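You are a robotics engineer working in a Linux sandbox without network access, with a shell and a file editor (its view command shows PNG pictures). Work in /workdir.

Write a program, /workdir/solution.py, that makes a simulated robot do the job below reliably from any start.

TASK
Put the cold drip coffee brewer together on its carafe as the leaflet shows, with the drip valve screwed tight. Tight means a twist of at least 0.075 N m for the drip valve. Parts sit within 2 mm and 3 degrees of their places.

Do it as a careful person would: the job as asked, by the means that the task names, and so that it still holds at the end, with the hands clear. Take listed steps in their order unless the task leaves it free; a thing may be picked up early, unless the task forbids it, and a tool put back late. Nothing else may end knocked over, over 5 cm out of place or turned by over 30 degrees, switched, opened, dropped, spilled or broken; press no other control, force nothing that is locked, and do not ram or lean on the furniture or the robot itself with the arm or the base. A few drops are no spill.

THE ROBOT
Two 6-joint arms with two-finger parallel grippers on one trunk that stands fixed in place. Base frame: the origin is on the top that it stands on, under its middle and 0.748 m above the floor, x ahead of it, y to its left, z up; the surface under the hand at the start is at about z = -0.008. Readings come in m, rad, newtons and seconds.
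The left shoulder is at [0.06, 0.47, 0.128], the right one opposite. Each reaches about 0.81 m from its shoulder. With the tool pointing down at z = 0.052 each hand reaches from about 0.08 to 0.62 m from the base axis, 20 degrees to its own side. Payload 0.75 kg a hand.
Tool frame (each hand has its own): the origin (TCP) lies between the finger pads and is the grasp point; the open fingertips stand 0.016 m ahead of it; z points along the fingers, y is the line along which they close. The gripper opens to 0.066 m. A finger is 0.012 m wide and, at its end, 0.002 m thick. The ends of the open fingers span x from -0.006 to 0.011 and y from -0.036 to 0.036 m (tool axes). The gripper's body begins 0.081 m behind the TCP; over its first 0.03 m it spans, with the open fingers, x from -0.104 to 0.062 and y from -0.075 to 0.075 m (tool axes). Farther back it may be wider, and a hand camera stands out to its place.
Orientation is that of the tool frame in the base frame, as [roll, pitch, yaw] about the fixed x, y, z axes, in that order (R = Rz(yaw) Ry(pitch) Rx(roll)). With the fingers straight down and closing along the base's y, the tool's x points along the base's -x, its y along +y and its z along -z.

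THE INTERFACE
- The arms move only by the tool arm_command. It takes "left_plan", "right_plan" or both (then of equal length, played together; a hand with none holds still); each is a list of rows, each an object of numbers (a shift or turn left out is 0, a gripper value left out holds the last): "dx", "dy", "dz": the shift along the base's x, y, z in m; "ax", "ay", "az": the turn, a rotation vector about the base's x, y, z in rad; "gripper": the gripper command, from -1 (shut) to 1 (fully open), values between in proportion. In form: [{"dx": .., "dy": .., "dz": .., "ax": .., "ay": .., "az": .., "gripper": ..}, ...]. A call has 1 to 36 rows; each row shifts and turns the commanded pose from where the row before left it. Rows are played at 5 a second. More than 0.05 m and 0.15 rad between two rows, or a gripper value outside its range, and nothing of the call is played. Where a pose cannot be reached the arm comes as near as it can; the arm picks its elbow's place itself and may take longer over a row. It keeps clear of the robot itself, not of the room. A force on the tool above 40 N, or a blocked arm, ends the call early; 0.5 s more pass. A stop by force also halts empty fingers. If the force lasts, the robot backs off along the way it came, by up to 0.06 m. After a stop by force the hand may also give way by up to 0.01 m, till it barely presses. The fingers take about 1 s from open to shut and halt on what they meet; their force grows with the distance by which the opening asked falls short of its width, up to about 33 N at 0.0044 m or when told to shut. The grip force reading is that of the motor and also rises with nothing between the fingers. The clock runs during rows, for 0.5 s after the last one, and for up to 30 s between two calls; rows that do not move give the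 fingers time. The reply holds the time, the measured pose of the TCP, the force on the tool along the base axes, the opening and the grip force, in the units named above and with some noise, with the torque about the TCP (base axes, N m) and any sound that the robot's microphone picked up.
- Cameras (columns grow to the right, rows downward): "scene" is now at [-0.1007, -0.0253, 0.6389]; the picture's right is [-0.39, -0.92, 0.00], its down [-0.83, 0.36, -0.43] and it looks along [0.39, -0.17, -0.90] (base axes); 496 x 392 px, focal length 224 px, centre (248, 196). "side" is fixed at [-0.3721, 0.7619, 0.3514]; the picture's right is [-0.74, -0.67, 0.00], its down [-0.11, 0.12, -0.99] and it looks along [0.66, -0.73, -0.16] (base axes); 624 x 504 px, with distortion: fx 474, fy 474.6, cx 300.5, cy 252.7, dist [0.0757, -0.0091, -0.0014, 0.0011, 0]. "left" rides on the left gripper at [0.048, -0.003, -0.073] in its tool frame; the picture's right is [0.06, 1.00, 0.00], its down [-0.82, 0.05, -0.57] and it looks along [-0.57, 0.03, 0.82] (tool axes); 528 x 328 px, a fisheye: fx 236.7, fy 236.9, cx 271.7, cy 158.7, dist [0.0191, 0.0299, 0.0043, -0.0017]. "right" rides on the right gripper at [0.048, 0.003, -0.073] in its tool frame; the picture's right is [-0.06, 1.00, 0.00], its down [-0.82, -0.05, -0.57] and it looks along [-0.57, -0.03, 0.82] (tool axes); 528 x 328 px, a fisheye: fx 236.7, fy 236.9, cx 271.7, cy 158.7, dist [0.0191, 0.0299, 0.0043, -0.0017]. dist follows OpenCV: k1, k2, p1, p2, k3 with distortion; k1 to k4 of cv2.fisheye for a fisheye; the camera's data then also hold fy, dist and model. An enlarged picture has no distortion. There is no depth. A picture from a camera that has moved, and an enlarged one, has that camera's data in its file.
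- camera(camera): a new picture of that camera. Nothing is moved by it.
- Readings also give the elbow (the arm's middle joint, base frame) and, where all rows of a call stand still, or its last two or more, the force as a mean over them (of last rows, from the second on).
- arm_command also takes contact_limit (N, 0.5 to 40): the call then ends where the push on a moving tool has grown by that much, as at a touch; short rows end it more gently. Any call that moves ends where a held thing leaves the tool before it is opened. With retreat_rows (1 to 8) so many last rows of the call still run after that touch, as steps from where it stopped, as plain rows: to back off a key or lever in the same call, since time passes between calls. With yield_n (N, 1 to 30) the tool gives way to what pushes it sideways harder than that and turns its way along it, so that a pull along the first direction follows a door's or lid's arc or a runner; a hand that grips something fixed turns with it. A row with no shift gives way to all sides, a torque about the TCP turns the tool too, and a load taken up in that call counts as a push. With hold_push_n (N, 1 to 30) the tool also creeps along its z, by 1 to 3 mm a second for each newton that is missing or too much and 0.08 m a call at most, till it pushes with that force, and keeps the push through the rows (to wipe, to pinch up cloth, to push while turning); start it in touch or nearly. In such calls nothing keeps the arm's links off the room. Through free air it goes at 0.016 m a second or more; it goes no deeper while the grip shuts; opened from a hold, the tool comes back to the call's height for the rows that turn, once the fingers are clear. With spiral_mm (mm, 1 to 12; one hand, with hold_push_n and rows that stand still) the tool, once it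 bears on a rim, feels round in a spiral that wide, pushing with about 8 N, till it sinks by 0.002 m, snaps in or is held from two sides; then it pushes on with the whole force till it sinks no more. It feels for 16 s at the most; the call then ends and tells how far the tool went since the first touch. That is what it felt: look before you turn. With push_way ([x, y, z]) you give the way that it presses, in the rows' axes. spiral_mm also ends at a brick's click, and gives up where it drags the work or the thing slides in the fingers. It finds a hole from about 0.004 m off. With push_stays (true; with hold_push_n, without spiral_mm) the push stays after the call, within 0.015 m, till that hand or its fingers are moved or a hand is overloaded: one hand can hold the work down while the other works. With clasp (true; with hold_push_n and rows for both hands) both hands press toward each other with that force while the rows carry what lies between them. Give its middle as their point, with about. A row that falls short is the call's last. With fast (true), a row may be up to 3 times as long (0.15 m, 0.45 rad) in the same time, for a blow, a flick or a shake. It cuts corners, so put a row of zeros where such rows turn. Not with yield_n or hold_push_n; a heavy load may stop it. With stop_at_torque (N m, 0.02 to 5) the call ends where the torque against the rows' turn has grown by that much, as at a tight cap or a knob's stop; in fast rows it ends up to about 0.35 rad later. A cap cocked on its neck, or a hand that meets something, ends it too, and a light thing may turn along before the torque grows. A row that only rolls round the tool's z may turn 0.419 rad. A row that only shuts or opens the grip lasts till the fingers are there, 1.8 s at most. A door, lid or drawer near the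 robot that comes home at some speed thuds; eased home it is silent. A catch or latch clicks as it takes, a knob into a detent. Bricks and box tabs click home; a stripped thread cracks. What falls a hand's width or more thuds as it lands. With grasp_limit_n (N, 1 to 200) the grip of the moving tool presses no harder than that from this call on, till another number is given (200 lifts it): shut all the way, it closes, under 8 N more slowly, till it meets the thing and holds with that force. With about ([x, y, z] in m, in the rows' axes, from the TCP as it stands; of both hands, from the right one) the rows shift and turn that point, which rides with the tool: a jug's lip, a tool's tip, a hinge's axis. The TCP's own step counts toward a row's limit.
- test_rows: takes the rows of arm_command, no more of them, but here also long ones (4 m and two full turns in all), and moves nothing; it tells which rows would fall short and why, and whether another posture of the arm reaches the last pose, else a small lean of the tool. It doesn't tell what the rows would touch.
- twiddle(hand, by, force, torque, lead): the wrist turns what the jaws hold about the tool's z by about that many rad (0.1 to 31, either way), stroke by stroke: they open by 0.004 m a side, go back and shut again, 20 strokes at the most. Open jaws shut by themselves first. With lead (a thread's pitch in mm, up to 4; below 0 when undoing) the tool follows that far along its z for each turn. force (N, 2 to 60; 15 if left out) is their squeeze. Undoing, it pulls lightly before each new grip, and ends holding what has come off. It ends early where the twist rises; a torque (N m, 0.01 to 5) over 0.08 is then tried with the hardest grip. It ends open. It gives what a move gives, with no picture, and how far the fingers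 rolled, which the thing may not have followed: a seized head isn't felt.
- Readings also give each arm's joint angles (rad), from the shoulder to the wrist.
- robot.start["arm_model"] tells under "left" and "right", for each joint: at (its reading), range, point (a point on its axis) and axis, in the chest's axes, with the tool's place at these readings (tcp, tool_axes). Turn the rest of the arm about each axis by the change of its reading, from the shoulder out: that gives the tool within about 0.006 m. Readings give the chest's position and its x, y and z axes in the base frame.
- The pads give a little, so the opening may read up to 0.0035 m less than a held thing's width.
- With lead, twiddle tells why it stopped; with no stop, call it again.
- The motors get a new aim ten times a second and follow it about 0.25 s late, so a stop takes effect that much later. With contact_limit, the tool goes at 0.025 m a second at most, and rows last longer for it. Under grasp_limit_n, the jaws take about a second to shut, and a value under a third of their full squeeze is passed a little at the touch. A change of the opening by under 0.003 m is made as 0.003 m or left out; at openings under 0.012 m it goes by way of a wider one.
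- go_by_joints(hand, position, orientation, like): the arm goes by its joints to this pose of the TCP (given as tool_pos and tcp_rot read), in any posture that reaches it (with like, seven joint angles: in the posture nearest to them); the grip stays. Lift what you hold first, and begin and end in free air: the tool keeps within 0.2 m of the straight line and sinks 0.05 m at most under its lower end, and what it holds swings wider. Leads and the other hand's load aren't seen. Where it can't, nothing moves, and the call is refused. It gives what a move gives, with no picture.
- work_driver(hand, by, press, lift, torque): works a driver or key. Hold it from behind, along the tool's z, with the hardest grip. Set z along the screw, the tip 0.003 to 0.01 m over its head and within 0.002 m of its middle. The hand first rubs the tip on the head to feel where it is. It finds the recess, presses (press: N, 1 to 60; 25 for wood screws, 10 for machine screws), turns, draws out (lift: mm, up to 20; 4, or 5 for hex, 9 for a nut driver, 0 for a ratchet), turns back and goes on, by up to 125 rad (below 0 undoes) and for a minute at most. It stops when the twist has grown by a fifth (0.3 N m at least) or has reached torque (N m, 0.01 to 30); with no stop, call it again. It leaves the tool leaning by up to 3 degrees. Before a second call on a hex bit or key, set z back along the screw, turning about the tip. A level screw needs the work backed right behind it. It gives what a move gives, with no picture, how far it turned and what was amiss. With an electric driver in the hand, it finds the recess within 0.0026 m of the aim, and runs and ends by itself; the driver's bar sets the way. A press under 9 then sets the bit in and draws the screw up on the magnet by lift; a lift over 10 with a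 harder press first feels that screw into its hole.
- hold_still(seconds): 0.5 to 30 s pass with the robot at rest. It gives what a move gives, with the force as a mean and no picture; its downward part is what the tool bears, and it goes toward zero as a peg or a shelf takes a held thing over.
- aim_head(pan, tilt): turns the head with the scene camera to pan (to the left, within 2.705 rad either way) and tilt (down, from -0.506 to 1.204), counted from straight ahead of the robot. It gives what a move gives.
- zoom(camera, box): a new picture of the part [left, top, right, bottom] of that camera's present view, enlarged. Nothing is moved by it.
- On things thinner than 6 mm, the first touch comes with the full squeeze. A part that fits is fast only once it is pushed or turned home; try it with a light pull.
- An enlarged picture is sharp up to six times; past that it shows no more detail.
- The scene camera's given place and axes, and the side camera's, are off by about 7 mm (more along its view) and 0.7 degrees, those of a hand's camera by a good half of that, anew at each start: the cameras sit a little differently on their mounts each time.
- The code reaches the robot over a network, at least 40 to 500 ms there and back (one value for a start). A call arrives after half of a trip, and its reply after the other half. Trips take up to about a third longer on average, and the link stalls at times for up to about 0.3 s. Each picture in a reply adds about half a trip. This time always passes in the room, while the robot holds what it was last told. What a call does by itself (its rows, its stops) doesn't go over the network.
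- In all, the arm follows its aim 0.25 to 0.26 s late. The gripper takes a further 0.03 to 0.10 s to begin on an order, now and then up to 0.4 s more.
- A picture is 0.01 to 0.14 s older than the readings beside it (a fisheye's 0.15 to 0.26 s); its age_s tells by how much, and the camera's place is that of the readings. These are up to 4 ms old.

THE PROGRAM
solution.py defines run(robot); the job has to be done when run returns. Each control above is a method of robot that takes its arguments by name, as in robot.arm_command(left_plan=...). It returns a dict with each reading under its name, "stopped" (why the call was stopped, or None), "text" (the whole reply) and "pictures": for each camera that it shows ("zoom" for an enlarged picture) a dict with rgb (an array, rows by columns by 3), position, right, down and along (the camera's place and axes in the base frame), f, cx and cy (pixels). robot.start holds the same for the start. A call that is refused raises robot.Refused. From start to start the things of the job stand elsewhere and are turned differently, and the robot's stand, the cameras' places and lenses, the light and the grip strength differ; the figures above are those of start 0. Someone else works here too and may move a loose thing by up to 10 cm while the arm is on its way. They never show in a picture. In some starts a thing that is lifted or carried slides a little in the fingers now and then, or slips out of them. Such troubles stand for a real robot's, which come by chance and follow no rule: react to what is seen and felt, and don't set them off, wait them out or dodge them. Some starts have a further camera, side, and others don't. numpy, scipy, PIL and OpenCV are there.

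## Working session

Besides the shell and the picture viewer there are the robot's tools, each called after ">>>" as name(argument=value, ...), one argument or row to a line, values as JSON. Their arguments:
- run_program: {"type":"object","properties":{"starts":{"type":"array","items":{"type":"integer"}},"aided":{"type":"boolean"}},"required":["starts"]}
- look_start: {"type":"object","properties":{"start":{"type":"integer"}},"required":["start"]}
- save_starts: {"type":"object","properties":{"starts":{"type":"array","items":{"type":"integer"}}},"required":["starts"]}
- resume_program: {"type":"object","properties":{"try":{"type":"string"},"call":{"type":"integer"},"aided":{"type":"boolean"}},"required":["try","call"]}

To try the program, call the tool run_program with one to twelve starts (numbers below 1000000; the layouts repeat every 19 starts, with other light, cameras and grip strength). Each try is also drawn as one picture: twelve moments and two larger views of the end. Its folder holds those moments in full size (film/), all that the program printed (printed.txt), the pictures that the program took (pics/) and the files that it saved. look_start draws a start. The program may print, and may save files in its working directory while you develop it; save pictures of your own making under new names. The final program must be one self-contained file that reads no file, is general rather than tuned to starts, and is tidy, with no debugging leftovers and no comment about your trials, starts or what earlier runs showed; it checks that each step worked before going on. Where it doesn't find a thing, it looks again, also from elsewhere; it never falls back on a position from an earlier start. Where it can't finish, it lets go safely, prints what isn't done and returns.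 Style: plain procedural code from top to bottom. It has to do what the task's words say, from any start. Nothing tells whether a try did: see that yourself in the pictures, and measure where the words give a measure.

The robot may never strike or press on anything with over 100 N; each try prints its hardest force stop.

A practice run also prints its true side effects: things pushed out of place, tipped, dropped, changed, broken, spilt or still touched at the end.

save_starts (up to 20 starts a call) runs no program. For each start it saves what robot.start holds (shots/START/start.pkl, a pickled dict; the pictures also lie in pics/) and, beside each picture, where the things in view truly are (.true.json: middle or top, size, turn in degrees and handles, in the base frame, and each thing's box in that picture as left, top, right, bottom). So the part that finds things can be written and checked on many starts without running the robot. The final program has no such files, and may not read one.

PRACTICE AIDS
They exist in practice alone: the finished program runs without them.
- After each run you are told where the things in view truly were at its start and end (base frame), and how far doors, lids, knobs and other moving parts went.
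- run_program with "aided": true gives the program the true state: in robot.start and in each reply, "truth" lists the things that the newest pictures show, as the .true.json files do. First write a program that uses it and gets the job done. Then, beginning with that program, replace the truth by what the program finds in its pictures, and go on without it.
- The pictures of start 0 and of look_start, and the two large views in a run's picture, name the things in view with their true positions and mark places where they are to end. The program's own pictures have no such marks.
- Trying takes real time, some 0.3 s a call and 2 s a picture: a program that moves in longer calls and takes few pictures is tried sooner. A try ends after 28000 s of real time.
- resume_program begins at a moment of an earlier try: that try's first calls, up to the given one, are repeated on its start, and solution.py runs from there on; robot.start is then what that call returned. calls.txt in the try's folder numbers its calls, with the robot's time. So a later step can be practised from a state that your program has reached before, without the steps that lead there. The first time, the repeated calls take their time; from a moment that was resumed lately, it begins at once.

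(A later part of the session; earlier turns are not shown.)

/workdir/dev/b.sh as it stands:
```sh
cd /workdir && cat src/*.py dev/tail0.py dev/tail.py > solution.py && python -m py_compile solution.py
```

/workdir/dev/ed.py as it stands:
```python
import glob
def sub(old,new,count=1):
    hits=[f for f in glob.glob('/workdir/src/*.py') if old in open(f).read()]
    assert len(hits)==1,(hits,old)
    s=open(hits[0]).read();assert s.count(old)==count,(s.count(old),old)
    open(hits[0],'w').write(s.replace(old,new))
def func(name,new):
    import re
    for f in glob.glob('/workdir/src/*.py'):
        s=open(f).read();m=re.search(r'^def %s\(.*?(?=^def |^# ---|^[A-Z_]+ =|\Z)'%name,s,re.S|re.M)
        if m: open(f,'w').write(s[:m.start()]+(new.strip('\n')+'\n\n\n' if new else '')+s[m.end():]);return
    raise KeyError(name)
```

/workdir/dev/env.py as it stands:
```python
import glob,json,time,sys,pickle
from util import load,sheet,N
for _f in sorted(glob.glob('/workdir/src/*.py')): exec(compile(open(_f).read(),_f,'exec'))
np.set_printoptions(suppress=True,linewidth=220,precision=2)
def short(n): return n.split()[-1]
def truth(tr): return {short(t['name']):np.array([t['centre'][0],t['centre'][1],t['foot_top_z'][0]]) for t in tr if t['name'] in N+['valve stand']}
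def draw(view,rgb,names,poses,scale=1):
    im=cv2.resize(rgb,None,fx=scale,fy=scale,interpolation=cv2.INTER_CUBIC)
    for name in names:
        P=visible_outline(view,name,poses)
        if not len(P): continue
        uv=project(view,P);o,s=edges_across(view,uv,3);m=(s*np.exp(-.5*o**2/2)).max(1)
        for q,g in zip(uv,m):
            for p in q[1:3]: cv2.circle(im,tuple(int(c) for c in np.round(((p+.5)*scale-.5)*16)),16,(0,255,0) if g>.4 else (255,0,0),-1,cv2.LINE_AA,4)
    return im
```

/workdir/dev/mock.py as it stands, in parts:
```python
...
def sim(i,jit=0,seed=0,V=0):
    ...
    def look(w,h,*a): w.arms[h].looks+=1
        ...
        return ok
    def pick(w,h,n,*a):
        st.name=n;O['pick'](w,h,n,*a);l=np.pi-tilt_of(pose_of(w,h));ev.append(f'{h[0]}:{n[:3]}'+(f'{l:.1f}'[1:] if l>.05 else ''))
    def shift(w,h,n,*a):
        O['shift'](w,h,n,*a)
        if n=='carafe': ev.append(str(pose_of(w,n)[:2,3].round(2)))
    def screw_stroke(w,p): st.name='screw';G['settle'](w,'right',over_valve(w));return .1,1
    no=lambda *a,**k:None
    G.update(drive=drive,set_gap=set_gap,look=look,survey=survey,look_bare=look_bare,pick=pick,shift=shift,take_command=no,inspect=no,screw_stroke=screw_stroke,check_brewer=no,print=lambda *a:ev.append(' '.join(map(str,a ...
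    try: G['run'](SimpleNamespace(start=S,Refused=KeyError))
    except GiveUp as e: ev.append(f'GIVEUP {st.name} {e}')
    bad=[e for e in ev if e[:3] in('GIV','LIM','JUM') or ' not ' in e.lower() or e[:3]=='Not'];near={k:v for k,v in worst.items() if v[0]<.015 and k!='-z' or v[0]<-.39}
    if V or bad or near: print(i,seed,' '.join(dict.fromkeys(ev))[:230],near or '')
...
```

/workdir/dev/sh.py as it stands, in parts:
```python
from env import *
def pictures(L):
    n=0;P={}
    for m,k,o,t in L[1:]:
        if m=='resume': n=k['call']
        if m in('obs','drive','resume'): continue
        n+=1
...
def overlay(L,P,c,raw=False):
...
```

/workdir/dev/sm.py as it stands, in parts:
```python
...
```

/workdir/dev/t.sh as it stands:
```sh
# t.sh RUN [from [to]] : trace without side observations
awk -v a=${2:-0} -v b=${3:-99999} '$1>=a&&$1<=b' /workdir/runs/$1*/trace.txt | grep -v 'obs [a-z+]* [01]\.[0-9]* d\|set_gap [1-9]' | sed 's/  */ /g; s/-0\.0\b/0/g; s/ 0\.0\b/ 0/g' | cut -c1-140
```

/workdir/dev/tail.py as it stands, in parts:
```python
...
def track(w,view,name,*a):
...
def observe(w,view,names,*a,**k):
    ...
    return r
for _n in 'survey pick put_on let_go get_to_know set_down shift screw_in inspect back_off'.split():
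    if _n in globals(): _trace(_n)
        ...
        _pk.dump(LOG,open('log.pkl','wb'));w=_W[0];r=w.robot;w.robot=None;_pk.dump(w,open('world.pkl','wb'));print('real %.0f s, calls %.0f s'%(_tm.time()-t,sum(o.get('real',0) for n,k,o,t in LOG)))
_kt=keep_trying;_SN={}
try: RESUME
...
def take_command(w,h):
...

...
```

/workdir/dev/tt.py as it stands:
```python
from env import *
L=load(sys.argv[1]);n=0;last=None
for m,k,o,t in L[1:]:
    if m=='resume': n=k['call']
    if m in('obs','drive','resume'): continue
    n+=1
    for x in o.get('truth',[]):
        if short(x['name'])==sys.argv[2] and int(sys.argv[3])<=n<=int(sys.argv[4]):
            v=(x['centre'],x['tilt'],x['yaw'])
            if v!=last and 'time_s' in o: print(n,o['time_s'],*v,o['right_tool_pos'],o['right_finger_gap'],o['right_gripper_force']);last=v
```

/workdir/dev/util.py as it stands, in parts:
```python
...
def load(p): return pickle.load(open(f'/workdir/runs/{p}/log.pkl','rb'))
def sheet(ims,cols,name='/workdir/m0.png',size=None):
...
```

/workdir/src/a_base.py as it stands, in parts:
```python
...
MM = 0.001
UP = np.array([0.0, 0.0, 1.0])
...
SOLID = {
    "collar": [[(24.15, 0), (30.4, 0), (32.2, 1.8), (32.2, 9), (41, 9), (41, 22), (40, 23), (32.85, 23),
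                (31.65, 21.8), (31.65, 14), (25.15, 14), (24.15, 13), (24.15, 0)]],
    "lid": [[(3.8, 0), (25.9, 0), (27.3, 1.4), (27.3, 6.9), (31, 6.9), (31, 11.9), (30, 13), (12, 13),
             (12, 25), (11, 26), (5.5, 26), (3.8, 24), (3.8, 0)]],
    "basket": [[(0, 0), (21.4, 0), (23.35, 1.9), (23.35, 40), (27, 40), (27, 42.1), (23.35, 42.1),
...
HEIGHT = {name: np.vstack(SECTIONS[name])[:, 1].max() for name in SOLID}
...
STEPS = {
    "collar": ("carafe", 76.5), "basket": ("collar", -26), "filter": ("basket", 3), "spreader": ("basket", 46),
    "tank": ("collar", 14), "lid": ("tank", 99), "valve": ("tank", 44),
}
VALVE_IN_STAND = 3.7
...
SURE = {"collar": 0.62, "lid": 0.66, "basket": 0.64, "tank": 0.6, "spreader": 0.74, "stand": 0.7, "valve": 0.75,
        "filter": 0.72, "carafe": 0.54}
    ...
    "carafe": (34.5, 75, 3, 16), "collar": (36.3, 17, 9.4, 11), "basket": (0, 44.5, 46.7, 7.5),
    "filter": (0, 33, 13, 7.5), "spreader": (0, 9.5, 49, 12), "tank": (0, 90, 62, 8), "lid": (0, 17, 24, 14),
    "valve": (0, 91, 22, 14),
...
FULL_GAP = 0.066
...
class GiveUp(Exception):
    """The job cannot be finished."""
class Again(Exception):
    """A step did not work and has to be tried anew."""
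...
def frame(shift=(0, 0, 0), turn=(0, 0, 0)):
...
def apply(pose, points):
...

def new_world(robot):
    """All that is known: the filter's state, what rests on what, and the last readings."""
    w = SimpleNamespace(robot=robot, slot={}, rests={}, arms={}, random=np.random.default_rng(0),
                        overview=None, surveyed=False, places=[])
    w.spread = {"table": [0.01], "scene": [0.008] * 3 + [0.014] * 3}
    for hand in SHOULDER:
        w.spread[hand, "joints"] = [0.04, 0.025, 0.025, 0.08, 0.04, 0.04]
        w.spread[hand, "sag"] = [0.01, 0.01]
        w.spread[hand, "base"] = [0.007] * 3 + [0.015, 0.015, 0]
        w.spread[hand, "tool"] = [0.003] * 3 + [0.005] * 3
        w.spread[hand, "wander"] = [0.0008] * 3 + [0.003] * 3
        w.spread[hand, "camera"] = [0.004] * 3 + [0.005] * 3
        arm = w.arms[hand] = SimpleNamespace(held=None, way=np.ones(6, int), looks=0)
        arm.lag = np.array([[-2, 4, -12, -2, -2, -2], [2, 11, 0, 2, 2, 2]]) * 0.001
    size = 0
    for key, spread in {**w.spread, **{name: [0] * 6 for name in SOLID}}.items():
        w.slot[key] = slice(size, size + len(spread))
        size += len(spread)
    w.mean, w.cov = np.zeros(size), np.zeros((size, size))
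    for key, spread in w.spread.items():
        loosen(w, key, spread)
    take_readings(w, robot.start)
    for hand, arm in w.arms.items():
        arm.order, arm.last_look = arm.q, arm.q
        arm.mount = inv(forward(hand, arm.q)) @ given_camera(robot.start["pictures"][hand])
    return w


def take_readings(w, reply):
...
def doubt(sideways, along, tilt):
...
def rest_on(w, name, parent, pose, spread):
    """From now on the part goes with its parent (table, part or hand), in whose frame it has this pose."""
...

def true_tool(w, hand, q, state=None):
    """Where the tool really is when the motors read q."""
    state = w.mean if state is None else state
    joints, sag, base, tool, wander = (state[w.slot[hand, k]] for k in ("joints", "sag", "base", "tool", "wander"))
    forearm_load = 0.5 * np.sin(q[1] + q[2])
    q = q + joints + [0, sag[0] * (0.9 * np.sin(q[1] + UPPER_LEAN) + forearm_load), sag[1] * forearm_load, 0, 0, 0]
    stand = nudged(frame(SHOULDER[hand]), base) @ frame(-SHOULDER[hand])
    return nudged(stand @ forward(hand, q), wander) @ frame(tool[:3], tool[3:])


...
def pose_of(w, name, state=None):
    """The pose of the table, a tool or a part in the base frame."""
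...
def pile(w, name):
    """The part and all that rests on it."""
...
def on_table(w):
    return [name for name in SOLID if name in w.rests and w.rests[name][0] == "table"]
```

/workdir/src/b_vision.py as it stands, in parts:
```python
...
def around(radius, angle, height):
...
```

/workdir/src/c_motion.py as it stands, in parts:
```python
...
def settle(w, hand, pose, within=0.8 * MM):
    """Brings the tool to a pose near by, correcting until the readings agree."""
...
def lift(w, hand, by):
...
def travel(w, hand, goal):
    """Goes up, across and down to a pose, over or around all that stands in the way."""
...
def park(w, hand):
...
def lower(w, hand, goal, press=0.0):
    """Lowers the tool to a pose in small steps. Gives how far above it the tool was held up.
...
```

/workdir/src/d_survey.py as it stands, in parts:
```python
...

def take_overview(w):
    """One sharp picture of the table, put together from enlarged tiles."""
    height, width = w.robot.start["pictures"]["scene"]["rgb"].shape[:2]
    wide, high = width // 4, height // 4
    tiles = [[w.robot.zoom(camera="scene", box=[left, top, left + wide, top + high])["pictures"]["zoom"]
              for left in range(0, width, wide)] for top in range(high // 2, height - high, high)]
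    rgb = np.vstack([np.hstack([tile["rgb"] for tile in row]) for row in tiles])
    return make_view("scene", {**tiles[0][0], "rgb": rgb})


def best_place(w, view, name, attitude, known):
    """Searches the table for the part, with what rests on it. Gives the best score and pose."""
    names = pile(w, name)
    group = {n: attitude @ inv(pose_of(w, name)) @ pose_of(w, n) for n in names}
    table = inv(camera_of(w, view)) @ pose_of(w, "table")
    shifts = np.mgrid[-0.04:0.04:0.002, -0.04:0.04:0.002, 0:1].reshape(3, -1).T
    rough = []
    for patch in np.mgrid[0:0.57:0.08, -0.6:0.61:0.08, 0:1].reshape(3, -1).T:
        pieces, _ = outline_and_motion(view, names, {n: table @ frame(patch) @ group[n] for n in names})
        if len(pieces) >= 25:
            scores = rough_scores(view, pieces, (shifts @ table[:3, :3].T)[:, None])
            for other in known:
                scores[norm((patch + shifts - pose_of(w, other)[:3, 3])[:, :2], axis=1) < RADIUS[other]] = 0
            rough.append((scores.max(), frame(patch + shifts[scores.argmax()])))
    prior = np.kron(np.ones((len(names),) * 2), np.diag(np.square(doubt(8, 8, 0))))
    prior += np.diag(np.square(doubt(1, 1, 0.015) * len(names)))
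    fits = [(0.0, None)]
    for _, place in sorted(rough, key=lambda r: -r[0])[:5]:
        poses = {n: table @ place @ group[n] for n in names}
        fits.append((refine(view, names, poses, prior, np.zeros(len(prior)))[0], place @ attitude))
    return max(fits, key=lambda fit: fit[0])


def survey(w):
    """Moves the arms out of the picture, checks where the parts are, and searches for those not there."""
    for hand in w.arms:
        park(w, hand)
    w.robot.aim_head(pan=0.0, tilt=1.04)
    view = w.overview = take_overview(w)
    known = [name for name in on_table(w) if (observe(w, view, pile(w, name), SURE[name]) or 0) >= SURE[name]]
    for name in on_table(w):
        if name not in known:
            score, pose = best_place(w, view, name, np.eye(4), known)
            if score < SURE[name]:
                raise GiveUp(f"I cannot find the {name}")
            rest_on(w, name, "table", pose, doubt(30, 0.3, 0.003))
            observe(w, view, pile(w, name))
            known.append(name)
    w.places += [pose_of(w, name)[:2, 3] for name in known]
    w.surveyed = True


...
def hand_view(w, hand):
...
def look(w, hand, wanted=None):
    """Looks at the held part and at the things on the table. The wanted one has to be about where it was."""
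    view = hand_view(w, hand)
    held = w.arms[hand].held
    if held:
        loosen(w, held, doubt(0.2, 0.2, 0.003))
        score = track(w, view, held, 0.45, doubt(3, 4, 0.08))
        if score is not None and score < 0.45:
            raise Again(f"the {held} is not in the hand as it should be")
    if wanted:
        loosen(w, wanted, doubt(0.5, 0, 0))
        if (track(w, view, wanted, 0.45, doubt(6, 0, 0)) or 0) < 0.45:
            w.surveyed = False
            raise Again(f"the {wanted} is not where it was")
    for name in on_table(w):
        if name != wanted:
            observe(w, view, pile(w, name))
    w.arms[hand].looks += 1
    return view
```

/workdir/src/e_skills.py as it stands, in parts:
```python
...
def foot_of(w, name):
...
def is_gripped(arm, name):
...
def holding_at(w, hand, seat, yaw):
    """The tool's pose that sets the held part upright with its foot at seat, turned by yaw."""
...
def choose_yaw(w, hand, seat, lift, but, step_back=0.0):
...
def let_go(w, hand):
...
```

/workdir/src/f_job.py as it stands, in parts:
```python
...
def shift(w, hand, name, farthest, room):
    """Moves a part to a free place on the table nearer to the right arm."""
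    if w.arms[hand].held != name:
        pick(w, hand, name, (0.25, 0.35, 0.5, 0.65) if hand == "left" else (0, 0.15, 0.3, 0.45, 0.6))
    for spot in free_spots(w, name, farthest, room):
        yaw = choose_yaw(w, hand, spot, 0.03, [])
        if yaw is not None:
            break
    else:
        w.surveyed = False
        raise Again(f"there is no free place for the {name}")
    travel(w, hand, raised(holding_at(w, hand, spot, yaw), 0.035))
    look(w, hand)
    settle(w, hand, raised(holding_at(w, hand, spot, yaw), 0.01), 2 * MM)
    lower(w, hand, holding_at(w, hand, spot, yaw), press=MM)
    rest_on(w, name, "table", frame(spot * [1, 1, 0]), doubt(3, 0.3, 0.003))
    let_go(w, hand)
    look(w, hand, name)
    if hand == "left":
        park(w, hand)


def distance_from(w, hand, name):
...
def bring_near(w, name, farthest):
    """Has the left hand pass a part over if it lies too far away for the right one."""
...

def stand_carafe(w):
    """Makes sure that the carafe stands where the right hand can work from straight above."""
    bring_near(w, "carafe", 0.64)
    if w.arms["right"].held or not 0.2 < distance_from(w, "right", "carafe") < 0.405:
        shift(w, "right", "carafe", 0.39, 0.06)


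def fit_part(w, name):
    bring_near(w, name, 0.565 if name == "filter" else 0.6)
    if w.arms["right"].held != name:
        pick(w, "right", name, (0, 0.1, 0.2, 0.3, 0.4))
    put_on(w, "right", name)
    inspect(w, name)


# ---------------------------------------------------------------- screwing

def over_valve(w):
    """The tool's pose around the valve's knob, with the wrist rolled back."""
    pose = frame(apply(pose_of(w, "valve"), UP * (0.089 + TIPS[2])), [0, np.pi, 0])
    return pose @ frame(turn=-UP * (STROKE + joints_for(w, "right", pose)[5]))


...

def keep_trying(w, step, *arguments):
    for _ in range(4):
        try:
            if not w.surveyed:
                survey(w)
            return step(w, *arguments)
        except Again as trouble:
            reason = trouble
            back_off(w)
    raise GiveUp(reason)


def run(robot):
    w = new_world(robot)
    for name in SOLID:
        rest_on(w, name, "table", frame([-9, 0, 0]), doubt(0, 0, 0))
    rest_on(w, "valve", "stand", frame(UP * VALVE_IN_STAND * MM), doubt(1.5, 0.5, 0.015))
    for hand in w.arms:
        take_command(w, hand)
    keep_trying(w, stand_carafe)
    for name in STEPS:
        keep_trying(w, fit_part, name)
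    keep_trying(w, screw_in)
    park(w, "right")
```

View /workdir/m0.png

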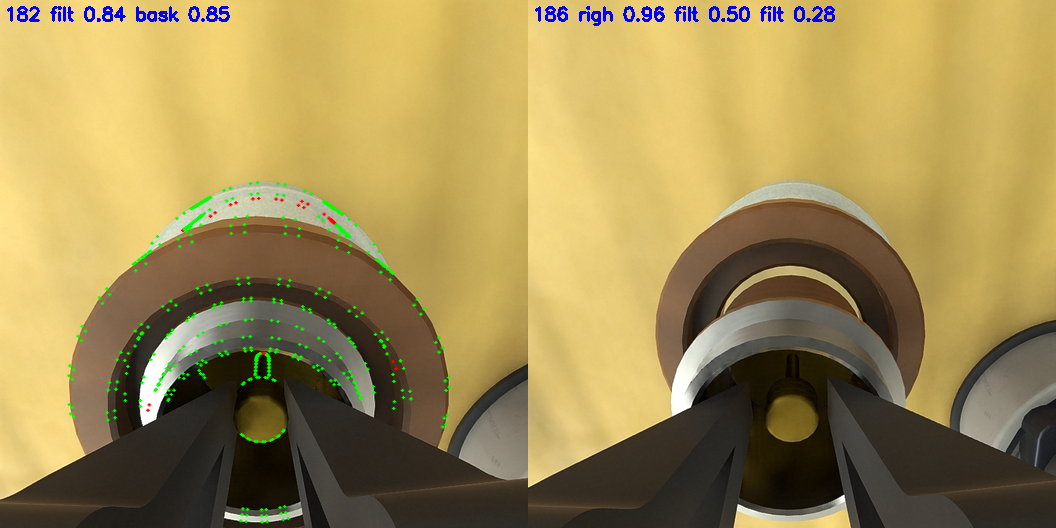

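```bash
cd /workdir/dev && cat > p7.py <<'E'
from ed import *
sub('(0, 33, 13, 7.5)','(0, 33.5, 13, 4.2)')
sub('''def true_tool(''','''def lose_sight_of(w, name):
    rest_on(w, name, "table", NOWHERE, doubt(0, 0, 0))
    w.surveyed = False


def lost(w):
    return [name for name in on_table(w) if w.rests[name][1][0, 3] == NOWHERE[0, 3]]


def true_tool(''')
sub('''def new_world(''','''NOWHERE = frame([-9, 0, 0])


def new_world(''')
sub('''    take_readings(w, robot.start)
''','''    for name in SOLID:
        lose_sight_of(w, name)
    rest_on(w, "valve", "stand", frame(UP * VALVE_IN_STAND * MM), doubt(1.5, 0.5, 0.015))
    take_readings(w, robot.start)
''')
sub('if name in w.rests and w.rests[name][0] == "table"','if w.rests[name][0] == "table"')
sub('def best_place(w, view, name, attitude, known):','def best_place(w, view, name, attitude, taken):')
sub('for other in known:\n                scores','for other in taken:\n                scores')
func('survey','''
def find(w, view, name, taken):
    """Searches a view for a part that stands on the table, and tells whether it was found."""
    score, pose = best_place(w, view, name, np.eye(4), taken)
    if score >= SURE[name]:
        rest_on(w, name, "table", pose, doubt(30, 0.3, 0.003))
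        observe(w, view, pile(w, name))
    return score >= SURE[name]


def views_of_table(w):
    """The table as the head sees it, then with the head turned, then from above through the right hand."""
    yield w.overview
    for pan in (-0.5, 0.4):
        yield take_overview(w, pan)
    for x, y in ((0.36, -0.4), (0.36, -0.2), (0.25, -0.08), (0.2, -0.3)):
        travel(w, "right", frame([x, y, 0.3], [0, np.pi - 0.2, 0]))
        yield hand_view(w, "right")


def survey(w):
    """Moves the arms out of the picture, checks where the parts are, and searches for those not there."""
    for hand in w.arms:
        park(w, hand)
    w.overview = take_overview(w, 0.0)
    seen = [name for name in on_table(w) if (observe(w, w.overview, pile(w, name), SURE[name]) or 0) >= SURE[name]]
    for view in views_of_table(w):
        for name in on_table(w) if view is w.overview else lost(w):
            if name not in seen and find(w, view, name, seen):
                seen.append(name)
        if not lost(w):
            w.places += [pose_of(w, name)[:2, 3] for name in seen]
            w.surveyed = True
            return
    raise GiveUp(f"I cannot find the {lost(w)[0]}")
''')
sub('''def take_overview(w):
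    """One sharp picture of the table, put together from enlarged tiles."""
''','''def take_overview(w, pan):
    """One sharp picture of the table, put together from enlarged tiles."""
    w.robot.aim_head(pan=pan, tilt=1.04)
''')
sub('''            w.surveyed = False
            raise Again(f"the {wanted} is not''','''            lose_sight_of(w, wanted)
            raise Again(f"the {wanted} is not''')
sub('''track(w, view, wanted, 0.45, doubt(6, 0, 0)) or 0) < 0.45:''','''track(w, view, wanted, SURE[wanted] - 0.1, doubt(6, 0, 0)) or 0) < SURE[wanted] - 0.1:''')
sub('''            observe(w, view, pile(w, name))
    w.arms''','''            observe(w, view, pile(w, name), SURE[name])
    w.arms''')
sub('''        score = track(w, view, held, 0.45, doubt(3, 4, 0.08))
        if score is not None and score < 0.45:''','''        score = track(w, view, held, SURE[held] - 0.15, doubt(3, 4, 0.08))
        if score is not None and score < SURE[held] - 0.15:''')
func('put_on','''
def seat_of(w, parent, rise):
    return apply(pose_of(w, parent), UP * rise * MM)


def put_on(w, parent, rise):
    """Sets what the right hand holds into another part, with its foot so many mm above that part's foot."""
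    hand, name, foot = "right", w.arms["right"].held, foot_of(w, parent)
    sink = max(pose_of(w, n)[2, 3] + HEIGHT[n] for n in pile(w, foot)) - seat_of(w, parent, rise)[2]
    step_back = 0.045
    yaw = choose_yaw(w, hand, seat_of(w, parent, rise), sink + 0.014, pile(w, foot), step_back)
    if yaw is None:
        raise GiveUp(f"the {name}'s place is out of reach")

    def target(above, back=0.0):
        return holding_at(w, hand, seat_of(w, parent, rise) + around(back, yaw, above), yaw)

    travel(w, hand, target(sink + 0.035, step_back))
    look(w, hand, foot)
    settle(w, hand, target(sink + 0.014), 2 * MM)
    look(w, hand)
    settle(w, hand, target(sink + 0.006))
    lower(w, hand, target(0), press=0.002)
    look(w, hand)
    if pose_of(w, name)[2, 3] - seat_of(w, parent, rise)[2] > 0.004:
        lift(w, hand, sink)
        raise Again(f"the {name} does not go into its place")
    rest_on(w, name, parent, frame(UP * rise * MM), doubt(0.7, 1, 0.01))
    let_go(w, hand)
''')
func('inspect','''
def sits_right(w, name):
    """Whether a part sits in its place, as the right hand sees it from above."""
    view = hand_view(w, "right")
    track(w, view, "carafe", 0.45, doubt(6, 0, 0))
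    if (track(w, view, name, SURE[name] - 0.15, doubt(4, 5, 0.12)) or 0) < SURE[name] - 0.15:
        lose_sight_of(w, name)
        raise Again(f"the {name} is not on the brewer")
    off = w.mean[w.slot[name]]
    return norm(off[:2]) < 0.002 and abs(off[2]) < 0.003 and norm(off[3:]) < 0.05
''')
func('stand_carafe','''
def stand_carafe(w):
    """Makes sure that the bare carafe stands where the right hand can work from straight above."""
    if "carafe" in on_table(w) and 0.2 < distance_from(w, "right", "carafe") < 0.405:
        return
    if w.arms["right"].held not in (None, "carafe"):
        shift(w, "right", w.arms["right"].held, 0.52, 0.04)
    bring_near(w, "carafe", 0.64)
    shift(w, "right", "carafe", 0.39, 0.06)
''')
func('fit_part','''
def fit_part(w, name):
    if w.rests[name][0] == STEPS[name][0]:
        travel(w, "right", frame(apply(pose_of(w, name), UP * HEIGHT[name]) + UP * 0.06, [0, np.pi, 0]))
        if sits_right(w, name):
            return
    if pile(w, "carafe") == ["carafe"]:
        stand_carafe(w)
    bring_near(w, name, 0.565 if name == "filter" else 0.6)
    if w.arms["right"].held != name:
        pick(w, "right", name, (0, 0.1) if name == "filter" else (0, 0.1, 0.2, 0.3, 0.4))
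    put_on(w, *STEPS[name])
    if not sits_right(w, name):
        raise Again(f"the {name} does not sit in its place")
''')
func('back_off','''
def note_loss(w, arm):
    """A part has left the fingers: into the place that it was over, or to somewhere on the table."""
    name, arm.held = arm.held, None
    for parent, rise in [STEPS[name]] * (name in STEPS) + [("stand", VALVE_IN_STAND)] * (name == "valve"):
        if norm((pose_of(w, name)[:3, 3] - seat_of(w, parent, rise))[:2]) < 0.012:
            return rest_on(w, name, parent, frame(UP * rise * MM), doubt(1.5, 1, 0.015))
    lose_sight_of(w, name)


def back_off(w):
    """Brings the hands into free air after a step has failed."""
    for hand, arm in w.arms.items():
        take_readings(w, w.robot.hold_still(seconds=0.5))
        if arm.held and not is_gripped(arm, arm.held):
            note_loss(w, arm)
        if arm.held:
            lift(w, hand, 0.02)
        elif arm.gap < FULL_GAP - MM:
            let_go(w, hand)
            w.surveyed = False
        take_command(w, hand)
''')
sub('[STEPS[name]] * (name in STEPS)','[STEPS.get(name)] * (name in STEPS)')
func('keep_trying','''
def keep_trying(w, step, *arguments):
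    reason = None
    for _ in range(6):
        try:
            if reason:
                back_off(w)
            if not w.surveyed:
                survey(w)
            return step(w, *arguments)
        except (Again, w.robot.Refused) as trouble:
            reason = str(trouble)
    raise GiveUp(reason)
''')
func('run','''
def clear_hands(w):
    """Puts down what the hands still hold, and takes them away from the work."""
    for hand, arm in w.arms.items():
        if arm.held == "valve":
            put_on(w, "stand", VALVE_IN_STAND)
        elif arm.held:
            shift(w, hand, arm.held, 0.7, 0.03)
        elif arm.gap < FULL_GAP - MM:
            let_go(w, hand)
        park(w, hand)


def run(robot):
    w = new_world(robot)
    to_do = [(f"fit the {name}", fit_part, name) for name in STEPS] + [("screw the valve tight", screw_in)]
    try:
        for hand in w.arms:
            take_command(w, hand)
        while to_do:
            keep_trying(w, *to_do[0][1:])
            to_do.pop(0)
        print("The brewer is put together and its valve is tight.")
    except (GiveUp, robot.Refused) as trouble:
        print(f"Not done: {', '.join(step[0] for step in to_do)} ({trouble}).")
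    try:
        w.surveyed = True
        keep_trying(w, clear_hands)
    except GiveUp as trouble:
        print(f"Not done: clear the hands ({trouble}).")
''')
s=open('tail.py').read().replace("inspect back_off","sits_right back_off");open('tail.py','w').write(s)
s=open('mock.py').read().replace("inspect=no","sits_right=lambda *a:1").replace("Refused=KeyError","Refused=KeyError,hold_still=None").replace("take_command=no,","take_command=no,back_off=no,");open('mock.py','w').write(s)
E
python p7.py; python mock.py 0 1 2; bash b.sh
```

```text
2 0 r:car [ 0.12 -0.23] r:col l:bas.3 r:bas l:fil.2 r:fil l:spr.2 r:spr r:tan r:lid r:val 
```

>>> run_program(
  starts=[6,7,8,9],
  aided=true,
)

```text
start 6: the program ran to its end; ended at 774 s after 483 calls; force stops 0; side effects: none; picture: runs/022_start6/film.png
truly, at the start (base frame, m): glass carafe middle [0.28, -0.02, 0.037], turned 92.0 degrees; wooden collar middle [0.41, 0.118, 0.006], turned 136.0 degrees; grounds basket middle [0.376, -0.04, 0.02], turned -84.0 degrees; mesh filter middle [0.192, 0.047, 0.014], turned 167.0 degrees; drip spreader middle [0.218, 0.155, 0.003], turned -177.0 degrees; drip tank middle [0.324, -0.161, 0.047], turned -169.0 degrees; wooden tank lid middle [0.203, -0.156, 0.007], turned -2.0 degrees; drip valve middle [0.412, -0.267, 0.05], turned 84.0 degrees; ball top middle [0.386, 0.299, 0.019], turned 90.0 degrees; valve stand middle [0.413, -0.267, 0.017], turned -96.0 degrees; small orange button middle [0.297, 0.306, 0.007], turned 90.0 degrees; small black button middle [0.236, 0.306, 0.007], turned 90.0 degrees; brewer leaflet middle [0.591, -0.058, 0.127], turned -91.0 degrees; dust washer middle [0.386, 0.365, 0.015], turned 90.0 degrees; small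 black button middle [0.297, 0.367, 0.007], turned 90.0 degrees; peg board middle [0.386, 0.363, 0.007], turned -90.0 degrees
truly, at the end (base frame, m): glass carafe middle [0.228, -0.299, 0.037], turned 75.0 degrees; wooden collar middle [0.228, -0.298, 0.083], turned -143.0 degrees; grounds basket middle [0.229, -0.299, 0.071], turned 168.0 degrees; mesh filter middle [0.229, -0.299, 0.068], turned 130.0 degrees; drip spreader middle [0.228, -0.298, 0.1], turned 138.0 degrees; drip tank middle [0.229, -0.298, 0.138], turned 74.0 degrees; wooden tank lid middle [0.229, -0.298, 0.197], turned -141.0 degrees; drip valve middle [0.229, -0.298, 0.178], turned -132.0 degrees; small black button middle [0.236, 0.428, 0.007], turned 90.0 degrees; small black button middle [0.297, 0.428, 0.007], turned 90.0 degrees; small orange button middle [0.236, 0.367, 0.007], turned 90.0 degrees; tea set leaflet middle [0.443, -0.587, 0.127], turned -90.0 degrees; small black button middle [0.297, 0.367, 0.007], turned 90.0 degrees; shaft sleeve middle [0.386, 0.423, 0.017], turned 90.0 degrees; dust washer middle [0.386, 0.365, 0.015], turned 90.0 degrees; arcade stick case middle [0.322, 0.628, 0.04], turned -90.0 degrees
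The brewer is put together and its valve is tight.
real 913 s, calls 811 s

start 7: the program ran to its end; ended at 650 s after 372 calls; force stops 0; side effects: none; picture: runs/022_start7/film.png
truly, at the start (base frame, m): glass carafe middle [0.329, 0.099, 0.042], turned 127.0 degrees; wooden collar middle [0.288, -0.154, 0.011], turned 127.0 degrees; grounds basket middle [0.429, -0.164, 0.026], turned 61.0 degrees; mesh filter middle [0.269, -0.03, 0.02], turned 115.0 degrees; drip spreader middle [0.392, -0.04, 0.008], turned 121.0 degrees; drip tank middle [0.412, -0.257, 0.053], turned 89.0 degrees; wooden tank lid middle [0.146, -0.078, 0.013], turned -162.0 degrees; drip valve middle [0.323, -0.265, 0.055], turned 116.0 degrees; valve stand middle [0.324, -0.265, 0.022], turned -64.0 degrees; small orange button middle [0.289, 0.307, 0.012], turned 91.0 degrees; small black button middle [0.228, 0.307, 0.012], turned 91.0 degrees; brewer leaflet middle [0.599, -0.04, 0.132], turned -90.0 degrees; ball top middle [0.378, 0.302, 0.024], turned 91.0 degrees; small black button middle [0.288, 0.368, 0.012], turned 91.0 degrees; small orange button middle [0.227, 0.368, 0.012], turned 91.0 degrees; dust washer middle [0.377, 0.368, 0.021], turned 91.0 degrees
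truly, at the end (base frame, m): glass carafe middle [0.154, -0.214, 0.042], turned 109.0 degrees; wooden collar middle [0.155, -0.213, 0.088], turned 129.0 degrees; grounds basket middle [0.155, -0.213, 0.077], turned 52.0 degrees; mesh filter middle [0.155, -0.213, 0.074], turned 106.0 degrees; drip spreader middle [0.154, -0.212, 0.106], turned -11.0 degrees; drip tank middle [0.155, -0.212, 0.144], turned -119.0 degrees; wooden tank lid middle [0.156, -0.212, 0.203], turned 45.0 degrees; drip valve middle [0.155, -0.212, 0.183], turned 15.0 degrees; small black button middle [0.226, 0.429, 0.012], turned 91.0 degrees; small black button middle [0.287, 0.429, 0.012], turned 91.0 degrees; small orange button middle [0.227, 0.368, 0.012], turned 91.0 degrees; small black button middle [0.288, 0.368, 0.012], turned 91.0 degrees; shaft sleeve middle [0.376, 0.426, 0.022], turned 91.0 degrees; tea set leaflet middle [0.447, -0.584, 0.132], turned -89.0 degrees; dust washer middle [0.377, 0.368, 0.021], turned 91.0 degrees; arcade stick case middle [0.309, 0.63, 0.045], turned -89.0 degrees
The brewer is put together and its valve is tight.
real 879 s, calls 798 s

start 8: the program ran to its end; ended at 216 s after 134 calls; force stops 0; side effects: none; picture: runs/022_start8/film.png
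truly, at the start (base frame, m): glass carafe middle [0.071, -0.156, 0.034], turned -63.0 degrees; wooden collar middle [0.129, 0.014, 0.003], turned -146.0 degrees; grounds basket middle [0.261, -0.035, 0.018], turned 30.0 degrees; mesh filter middle [0.31, 0.045, 0.012], turned -96.0 degrees; drip spreader middle [0.317, 0.114, 0.0], turned -95.0 degrees; drip tank middle [0.28, -0.171, 0.045], turned 37.0 degrees; wooden tank lid middle [0.406, -0.177, 0.005], turned 117.0 degrees; drip valve middle [0.319, -0.335, 0.047], turned 78.0 degrees; valve stand middle [0.32, -0.335, 0.014], turned -102.0 degrees; brewer leaflet middle [0.579, -0.143, 0.124], turned -99.0 degrees; ball top middle [0.403, 0.258, 0.016], turned 82.0 degrees; small orange button middle [0.316, 0.278, 0.004], turned 82.0 degrees; small black button middle [0.256, 0.287, 0.004], turned 82.0 degrees; tea set leaflet middle [0.331, -0.627, 0.124], turned -98.0 degrees; small black button middle [0.325, 0.338, 0.004], turned 82.0 degrees; dust washer middle [0.413, 0.323, 0.013], turned 82.0 degrees
truly, at the end (base frame, m): glass carafe middle [0.071, -0.156, 0.034], turned -63.0 degrees; wooden collar middle [0.129, 0.014, 0.003], turned -146.0 degrees; grounds basket middle [0.261, -0.035, 0.018], turned 30.0 degrees; mesh filter middle [0.31, 0.045, 0.012], turned -96.0 degrees; drip spreader middle [0.317, 0.114, 0.0], turned -95.0 degrees; drip tank middle [0.28, -0.171, 0.045], turned 37.0 degrees; wooden tank lid middle [0.406, -0.177, 0.005], turned 117.0 degrees; drip valve middle [0.319, -0.335, 0.047], turned 78.0 degrees; tea set leaflet middle [0.331, -0.627, 0.124], turned -98.0 degrees; valve stand middle [0.32, -0.335, 0.014], turned -102.0 degrees; small black button middle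 [0.274, 0.408, 0.004], turned 82.0 degrees; small black button middle [0.334, 0.399, 0.004], turned 82.0 degrees; small orange button middle [0.265, 0.347, 0.004], turned 82.0 degrees; small black button middle [0.325, 0.338, 0.004], turned 82.0 degrees; shaft sleeve middle [0.421, 0.381, 0.014], turned 82.0 degrees; arcade stick case middle [0.387, 0.593, 0.037], turned -98.0 degrees
Not done: fit the collar, fit the basket, fit the filter, fit the spreader, fit the tank, fit the lid, fit the valve, screw the valve tight (the collar is not where it was).
real 201 s, calls 157 s

start 9: the program ran to its end; ended at 575 s after 368 calls; force stops 0; side effects: none; picture: runs/022_start9/film.png
truly, at the start (base frame, m): glass carafe middle [0.196, -0.105, 0.04], turned 137.0 degrees; wooden collar middle [0.163, -0.249, 0.009], turned -172.0 degrees; grounds basket middle [0.308, 0.028, 0.024], turned -136.0 degrees; mesh filter middle [0.388, -0.101, 0.018], turned 97.0 degrees; drip spreader middle [0.434, 0.131, 0.006], turned 39.0 degrees; drip tank middle [0.359, -0.23, 0.051], turned 54.0 degrees; wooden tank lid middle [0.397, -0.019, 0.011], turned -171.0 degrees; drip valve middle [0.378, -0.357, 0.053], turned 54.0 degrees; ball top middle [0.401, 0.226, 0.022], turned 91.0 degrees; small orange button middle [0.312, 0.232, 0.01], turned 91.0 degrees; small black button middle [0.251, 0.231, 0.01], turned 91.0 degrees; dust washer middle [0.4, 0.292, 0.019], turned 91.0 degrees; small black button middle [0.311, 0.293, 0.01], turned 91.0 degrees; peg board middle [0.4, 0.29, 0.01], turned -89.0 degrees; small orange button middle [0.25, 0.292, 0.01], turned 91.0 degrees; shaft sleeve middle [0.399, 0.35, 0.02], turned 91.0 degrees
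truly, at the end (base frame, m): glass carafe middle [0.197, -0.105, 0.04], turned 136.0 degrees; wooden collar middle [0.197, -0.104, 0.086], turned -164.0 degrees; grounds basket middle [0.197, -0.104, 0.075], turned -124.0 degrees; mesh filter middle [0.197, -0.105, 0.072], turned 27.0 degrees; drip spreader middle [0.197, -0.104, 0.104], turned -34.0 degrees; drip tank middle [0.197, -0.105, 0.142], turned -48.0 degrees; wooden tank lid middle [0.196, -0.105, 0.201], turned 177.0 degrees; drip valve middle [0.197, -0.105, 0.181], turned -48.0 degrees; arcade stick case middle [0.331, 0.554, 0.043], turned -89.0 degrees; small black button middle [0.249, 0.353, 0.01], turned 91.0 degrees; small black button middle [0.31, 0.354, 0.01], turned 91.0 degrees; shaft sleeve middle [0.399, 0.35, 0.02], turned 91.0 degrees; small orange button middle [0.25, 0.292, 0.01], turned 91.0 degrees; valve stand middle [0.378, -0.357, 0.02], turned -127.0 degrees; small black button middle [0.311, 0.293, 0.01], turned 91.0 degrees; dust washer middle [0.4, 0.292, 0.019], turned 91.0 degrees
The brewer is put together and its valve is tight.
real 743 s, calls 661 s
```

```bash
cd /workdir/dev && python sm.py 022; head -20 ../runs/022_start8/trace.txt | sed 's/  */ /g' | cut -c1-100; python sh.py 022_start8 19
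```

```text
== 022_start6
   70 !! Again('stopped in row 7 (left hand): the held thing left the tool; the commanded pose is now the measured one')
   106 !! Again('stopped in row 8 (left hand): the held thing left the tool; the commanded pose is now the measured one')
   161 !! Again('the collar is not where it was')
   224 obs basket 0.48 0.80 d [-0.1 -0.3 -5.4] on right [0.5 0.0 4.2] ax [-0.2 0.1]
    collar@2(r)(l)(l)(l) basket@208 filter@242 spread@274(l) tank@335 lid@369 valve@398 g@435 [5.30 -0.02] [5.30 -0.02] [5.30 -0.04] [5.35 0.15] clear_@481
   min cara 0.52 coll 0.21 cara+ 0.58 bask 0.77 filt 0.72 spre 0.84 tank 0.70 lid 0.77 stan+ 0.81 valv 0.74
== 022_start7
   19 !! Again('the carafe is not where it was')
   39 obs carafe 0.35 0.64 d [2.5 -25.9 -13.8] on table [345.5 94.3 0.0] ax [0.1 0.1]
    collar@2(r)(r) basket@105 filter@146 spread@186 tank@218 lid@248 valve@279 g@319 [5.28 -0.05] [5.29 -0.01] [5.28 -0.06] [5.57 0.11] clear_@370
   min cara 0.30 coll 0.89 cara+ 0.65 bask 0.85 filt 0.84 spre 0.83 tank 0.70 lid 0.80 stan+ 0.88 valv 0.82
== 022_start8
   22 !! Again('the collar is not where it was')
   44 !! Again('the collar is not where it was')
   66 !! Again('the collar is not where it was')
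   88 !! Again('the collar is not where it was')
   110 !! Again('the collar is not where it was')
   132 !! Again('the collar is not where it was')
    collar@2 clear_@132
   min coll 0.37
== 022_start9
   27 !! Again('the collar is not where it was')
    collar@2 basket@76 filter@112 spread@150(l) tank@216 lid@246 valve@280 g@318 [5.29 -0.06] [5.30 -0.00] [5.30 -0.05] [3.57 0.17] clear_@366
   min coll 0.18 cara 0.66 cara+ 0.58 bask 0.82 filt 0.79 spre 0.80 tank 0.64 lid 0.80 stan+ 0.86 valv 0.73
 2 STEP ('fit_part', 'collar')
 2 survey
 3 travel [250 470 298][1.8 0.1 0.5][0.1 -0.2 0.0] n=1
 4 travel [250 -470 298][0.4 0.7 0.0][0.3 -0.0 -0.1] n=1
 17 obs collar 0.74 d [9.0 -0.4 -21.7] on table [133.5 7.0 -0.0] ax [0.0 -0.0]
 17 obs lid 0.80 d [-1.8 1.1 3.4] on table [409.1 -180.0 0.0] ax [-0.0 0.0]
 17 obs basket 0.74 d [-0.1 0.0 1.4] on table [262.7 -38.7 0.0] ax [0.0 -0.0]
 17 obs tank 0.80 d [0.5 0.6 0.7] on table [281.8 -175.7 0.0] ax [-0.0 -0.0]
 17 obs spreader 0.90 d [-0.7 0.7 0.1] on table [317.3 110.7 0.0] ax [-0.0 0.0]
 17 obs stand+ 0.92 d [0.9 -1.1 -0.9] on stand [-0.6 0.3 3.6] ax [-0.2 -0.3]
 17 obs filter 0.95 d [0.5 0.6 -0.1] on table [310.5 40.6 -0.0] ax [-0.0 -0.0]
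 17 obs carafe 0.60 d [-1.7 -2.2 1.0] on table [73.1 -162.5 0.0] ax [0.0 -0.1]
 17 pick right collar
 17 set_gap 66.0->66.0 n=0
 17 get_to_know right collar
 19 travel [150 -22 142][0.4 -0.7 1.9][0.0 -0.1 -0.0] n=2
 20 obs right 0.94 [1.4 -0.7 0.8 -0.8 2.3 1.2]
 20 obs collar 0.57 0.58 d [-7.9 0.1 -61.8] on table [130.5 9.4 -0.1] ax [0.1 -0.0]
 20 obs basket 0.24 d [0.0 0.0 0.0] on table [262.6 -38.3 0.0] ax [0.0 0.0]
 20 obs carafe 0.20 d [0.0 0.0 0.0] on table [73.9 -161.2 0.0] ax [0.0 -0.1]Traceback (most recent call last):
  File "/workdir/dev/sh.py", line 20, in <module>
    sheet([overlay(L,P,abs(int(c)),int(c)<0) for c in a],min(len(a),3 if len(a)<7 else 4),size=528 if len(a)<4 else 400)
           ~~~~~~~^^^^^^^^^^^^^^^^^^^^^^^^^^
  File "/workdir/dev/sh.py", line 11, in overlay
    cam,pic=P[c];im=pic['rgb'].copy();txt=str(c)
            ~^^^
KeyError: 19
```

```bash
cd /workdir/dev && bash t.sh 022_start6 64 70; bash t.sh 022_start6 101 106;  bash t.sh 022_start6 137 143; python tt.py 022_start6 collar 60 165; python - <<'E'
from sh import *
ims=[]
for r,cs in(('022_start8',(20,22)),('022_start7',(19,)),('022_start9',(27,))):
    L=load(r);P=pictures(L);ims+=[overlay(L,P,c) for c in cs]
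sheet(ims,2,size=528)
E
```

```text
 64 settle [0.3 0.6 0.8][0.1 -0.1 -0.2] n=1
 67 lower [-0.5 -0.1 -0.3][0.1 0.2 0] n=3
 68 set_gap 0->8.7 n=1
 69 obs collar 0.84 0.83 d [-0.7 -1.2 0.2] on left [0.6 -36.1 -0.8] ax [-14.3 0]
 70 !! Again('stopped in row 7 (left hand): the held thing left the tool; the commanded pose is now the measured one')
 70 back_off
 103 lower [-0.9 0.4 -0.6][0.1 0 -0.1] n=4
 104 set_gap 0->8.7 n=1
 105 obs collar 0.78 0.78 d [-0.4 0.5 1.2] on left [0.1 -36.2 -2.4] ax [-14.1 1.8]
 106 !! Again('stopped in row 8 (left hand): the held thing left the tool; the commanded pose is now the measured one')
 106 back_off
 138 settle [0.1 -0.6 0.7][0 -0.1 -0.1] n=5
 141 lower [-0.7 -0.7 1.0][-0.1 0.1 0] n=3
 142 set_gap 0->7.6 n=1
 143 obs collar 0.77 0.78 d [-0.7 -1.2 0.5] on left [0.3 -35.9 0.4] ax [-14.4 0]
61 118.7 [0.41, 0.118, 0.006] 0 136.0 [0.2529, -0.4668, 0.2982] 0.066 0.1
68 126.6 [0.409, 0.117, 0.006] 0 135.0 [0.2529, -0.4668, 0.2982] 0.066 0.0
70 129.4 [0.408, 0.117, 0.006] 0 135.0 [0.2529, -0.4668, 0.2981] 0.066 0.0
104 173.6 [0.407, 0.117, 0.007] 2 136.0 [0.253, -0.4668, 0.2981] 0.066 0.0
106 177.1 [0.386, 0.109, 0.006] 0 138.0 [0.253, -0.4668, 0.2981] 0.066 0.0
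142 229.0 [0.385, 0.108, 0.006] 0 139.0 [0.2532, -0.4668, 0.2981] 0.066 0.0
144 231.7 [0.385, 0.108, 0.037] 0 138.0 [0.2532, -0.4668, 0.2981] 0.066 0.0
146 238.6 [0.226, -0.038, 0.038] 0 -81.0 [0.2532, -0.4668, 0.2981] 0.066 0.1
148 240.7 [0.224, -0.042, 0.016] 0 -81.0 [0.2532, -0.4668, 0.2981] 0.066 0.1
149 242.0 [0.223, -0.043, 0.012] 0 -82.0 [0.2532, -0.4668, 0.2981] 0.066 0.0
150 243.2 [0.226, -0.042, 0.01] 0 -81.0 [0.2532, -0.4668, 0.2981] 0.066 0.0
151 244.2 [0.225, -0.041, 0.008] 0 -81.0 [0.2532, -0.4668, 0.2981] 0.066 0.2
152 245.2 [0.224, -0.042, 0.006] 0 -82.0 [0.2532, -0.4668, 0.2981] 0.066 0.0
153 247.3 [0.224, -0.042, 0.006] 0 -81.0 [0.2532, -0.4668, 0.2981] 0.066 0.1
160 269.7 [0.173, -0.027, 0.006] 0 -81.0 [0.1865, -0.0181, 0.0456] 0.066 0.0
```

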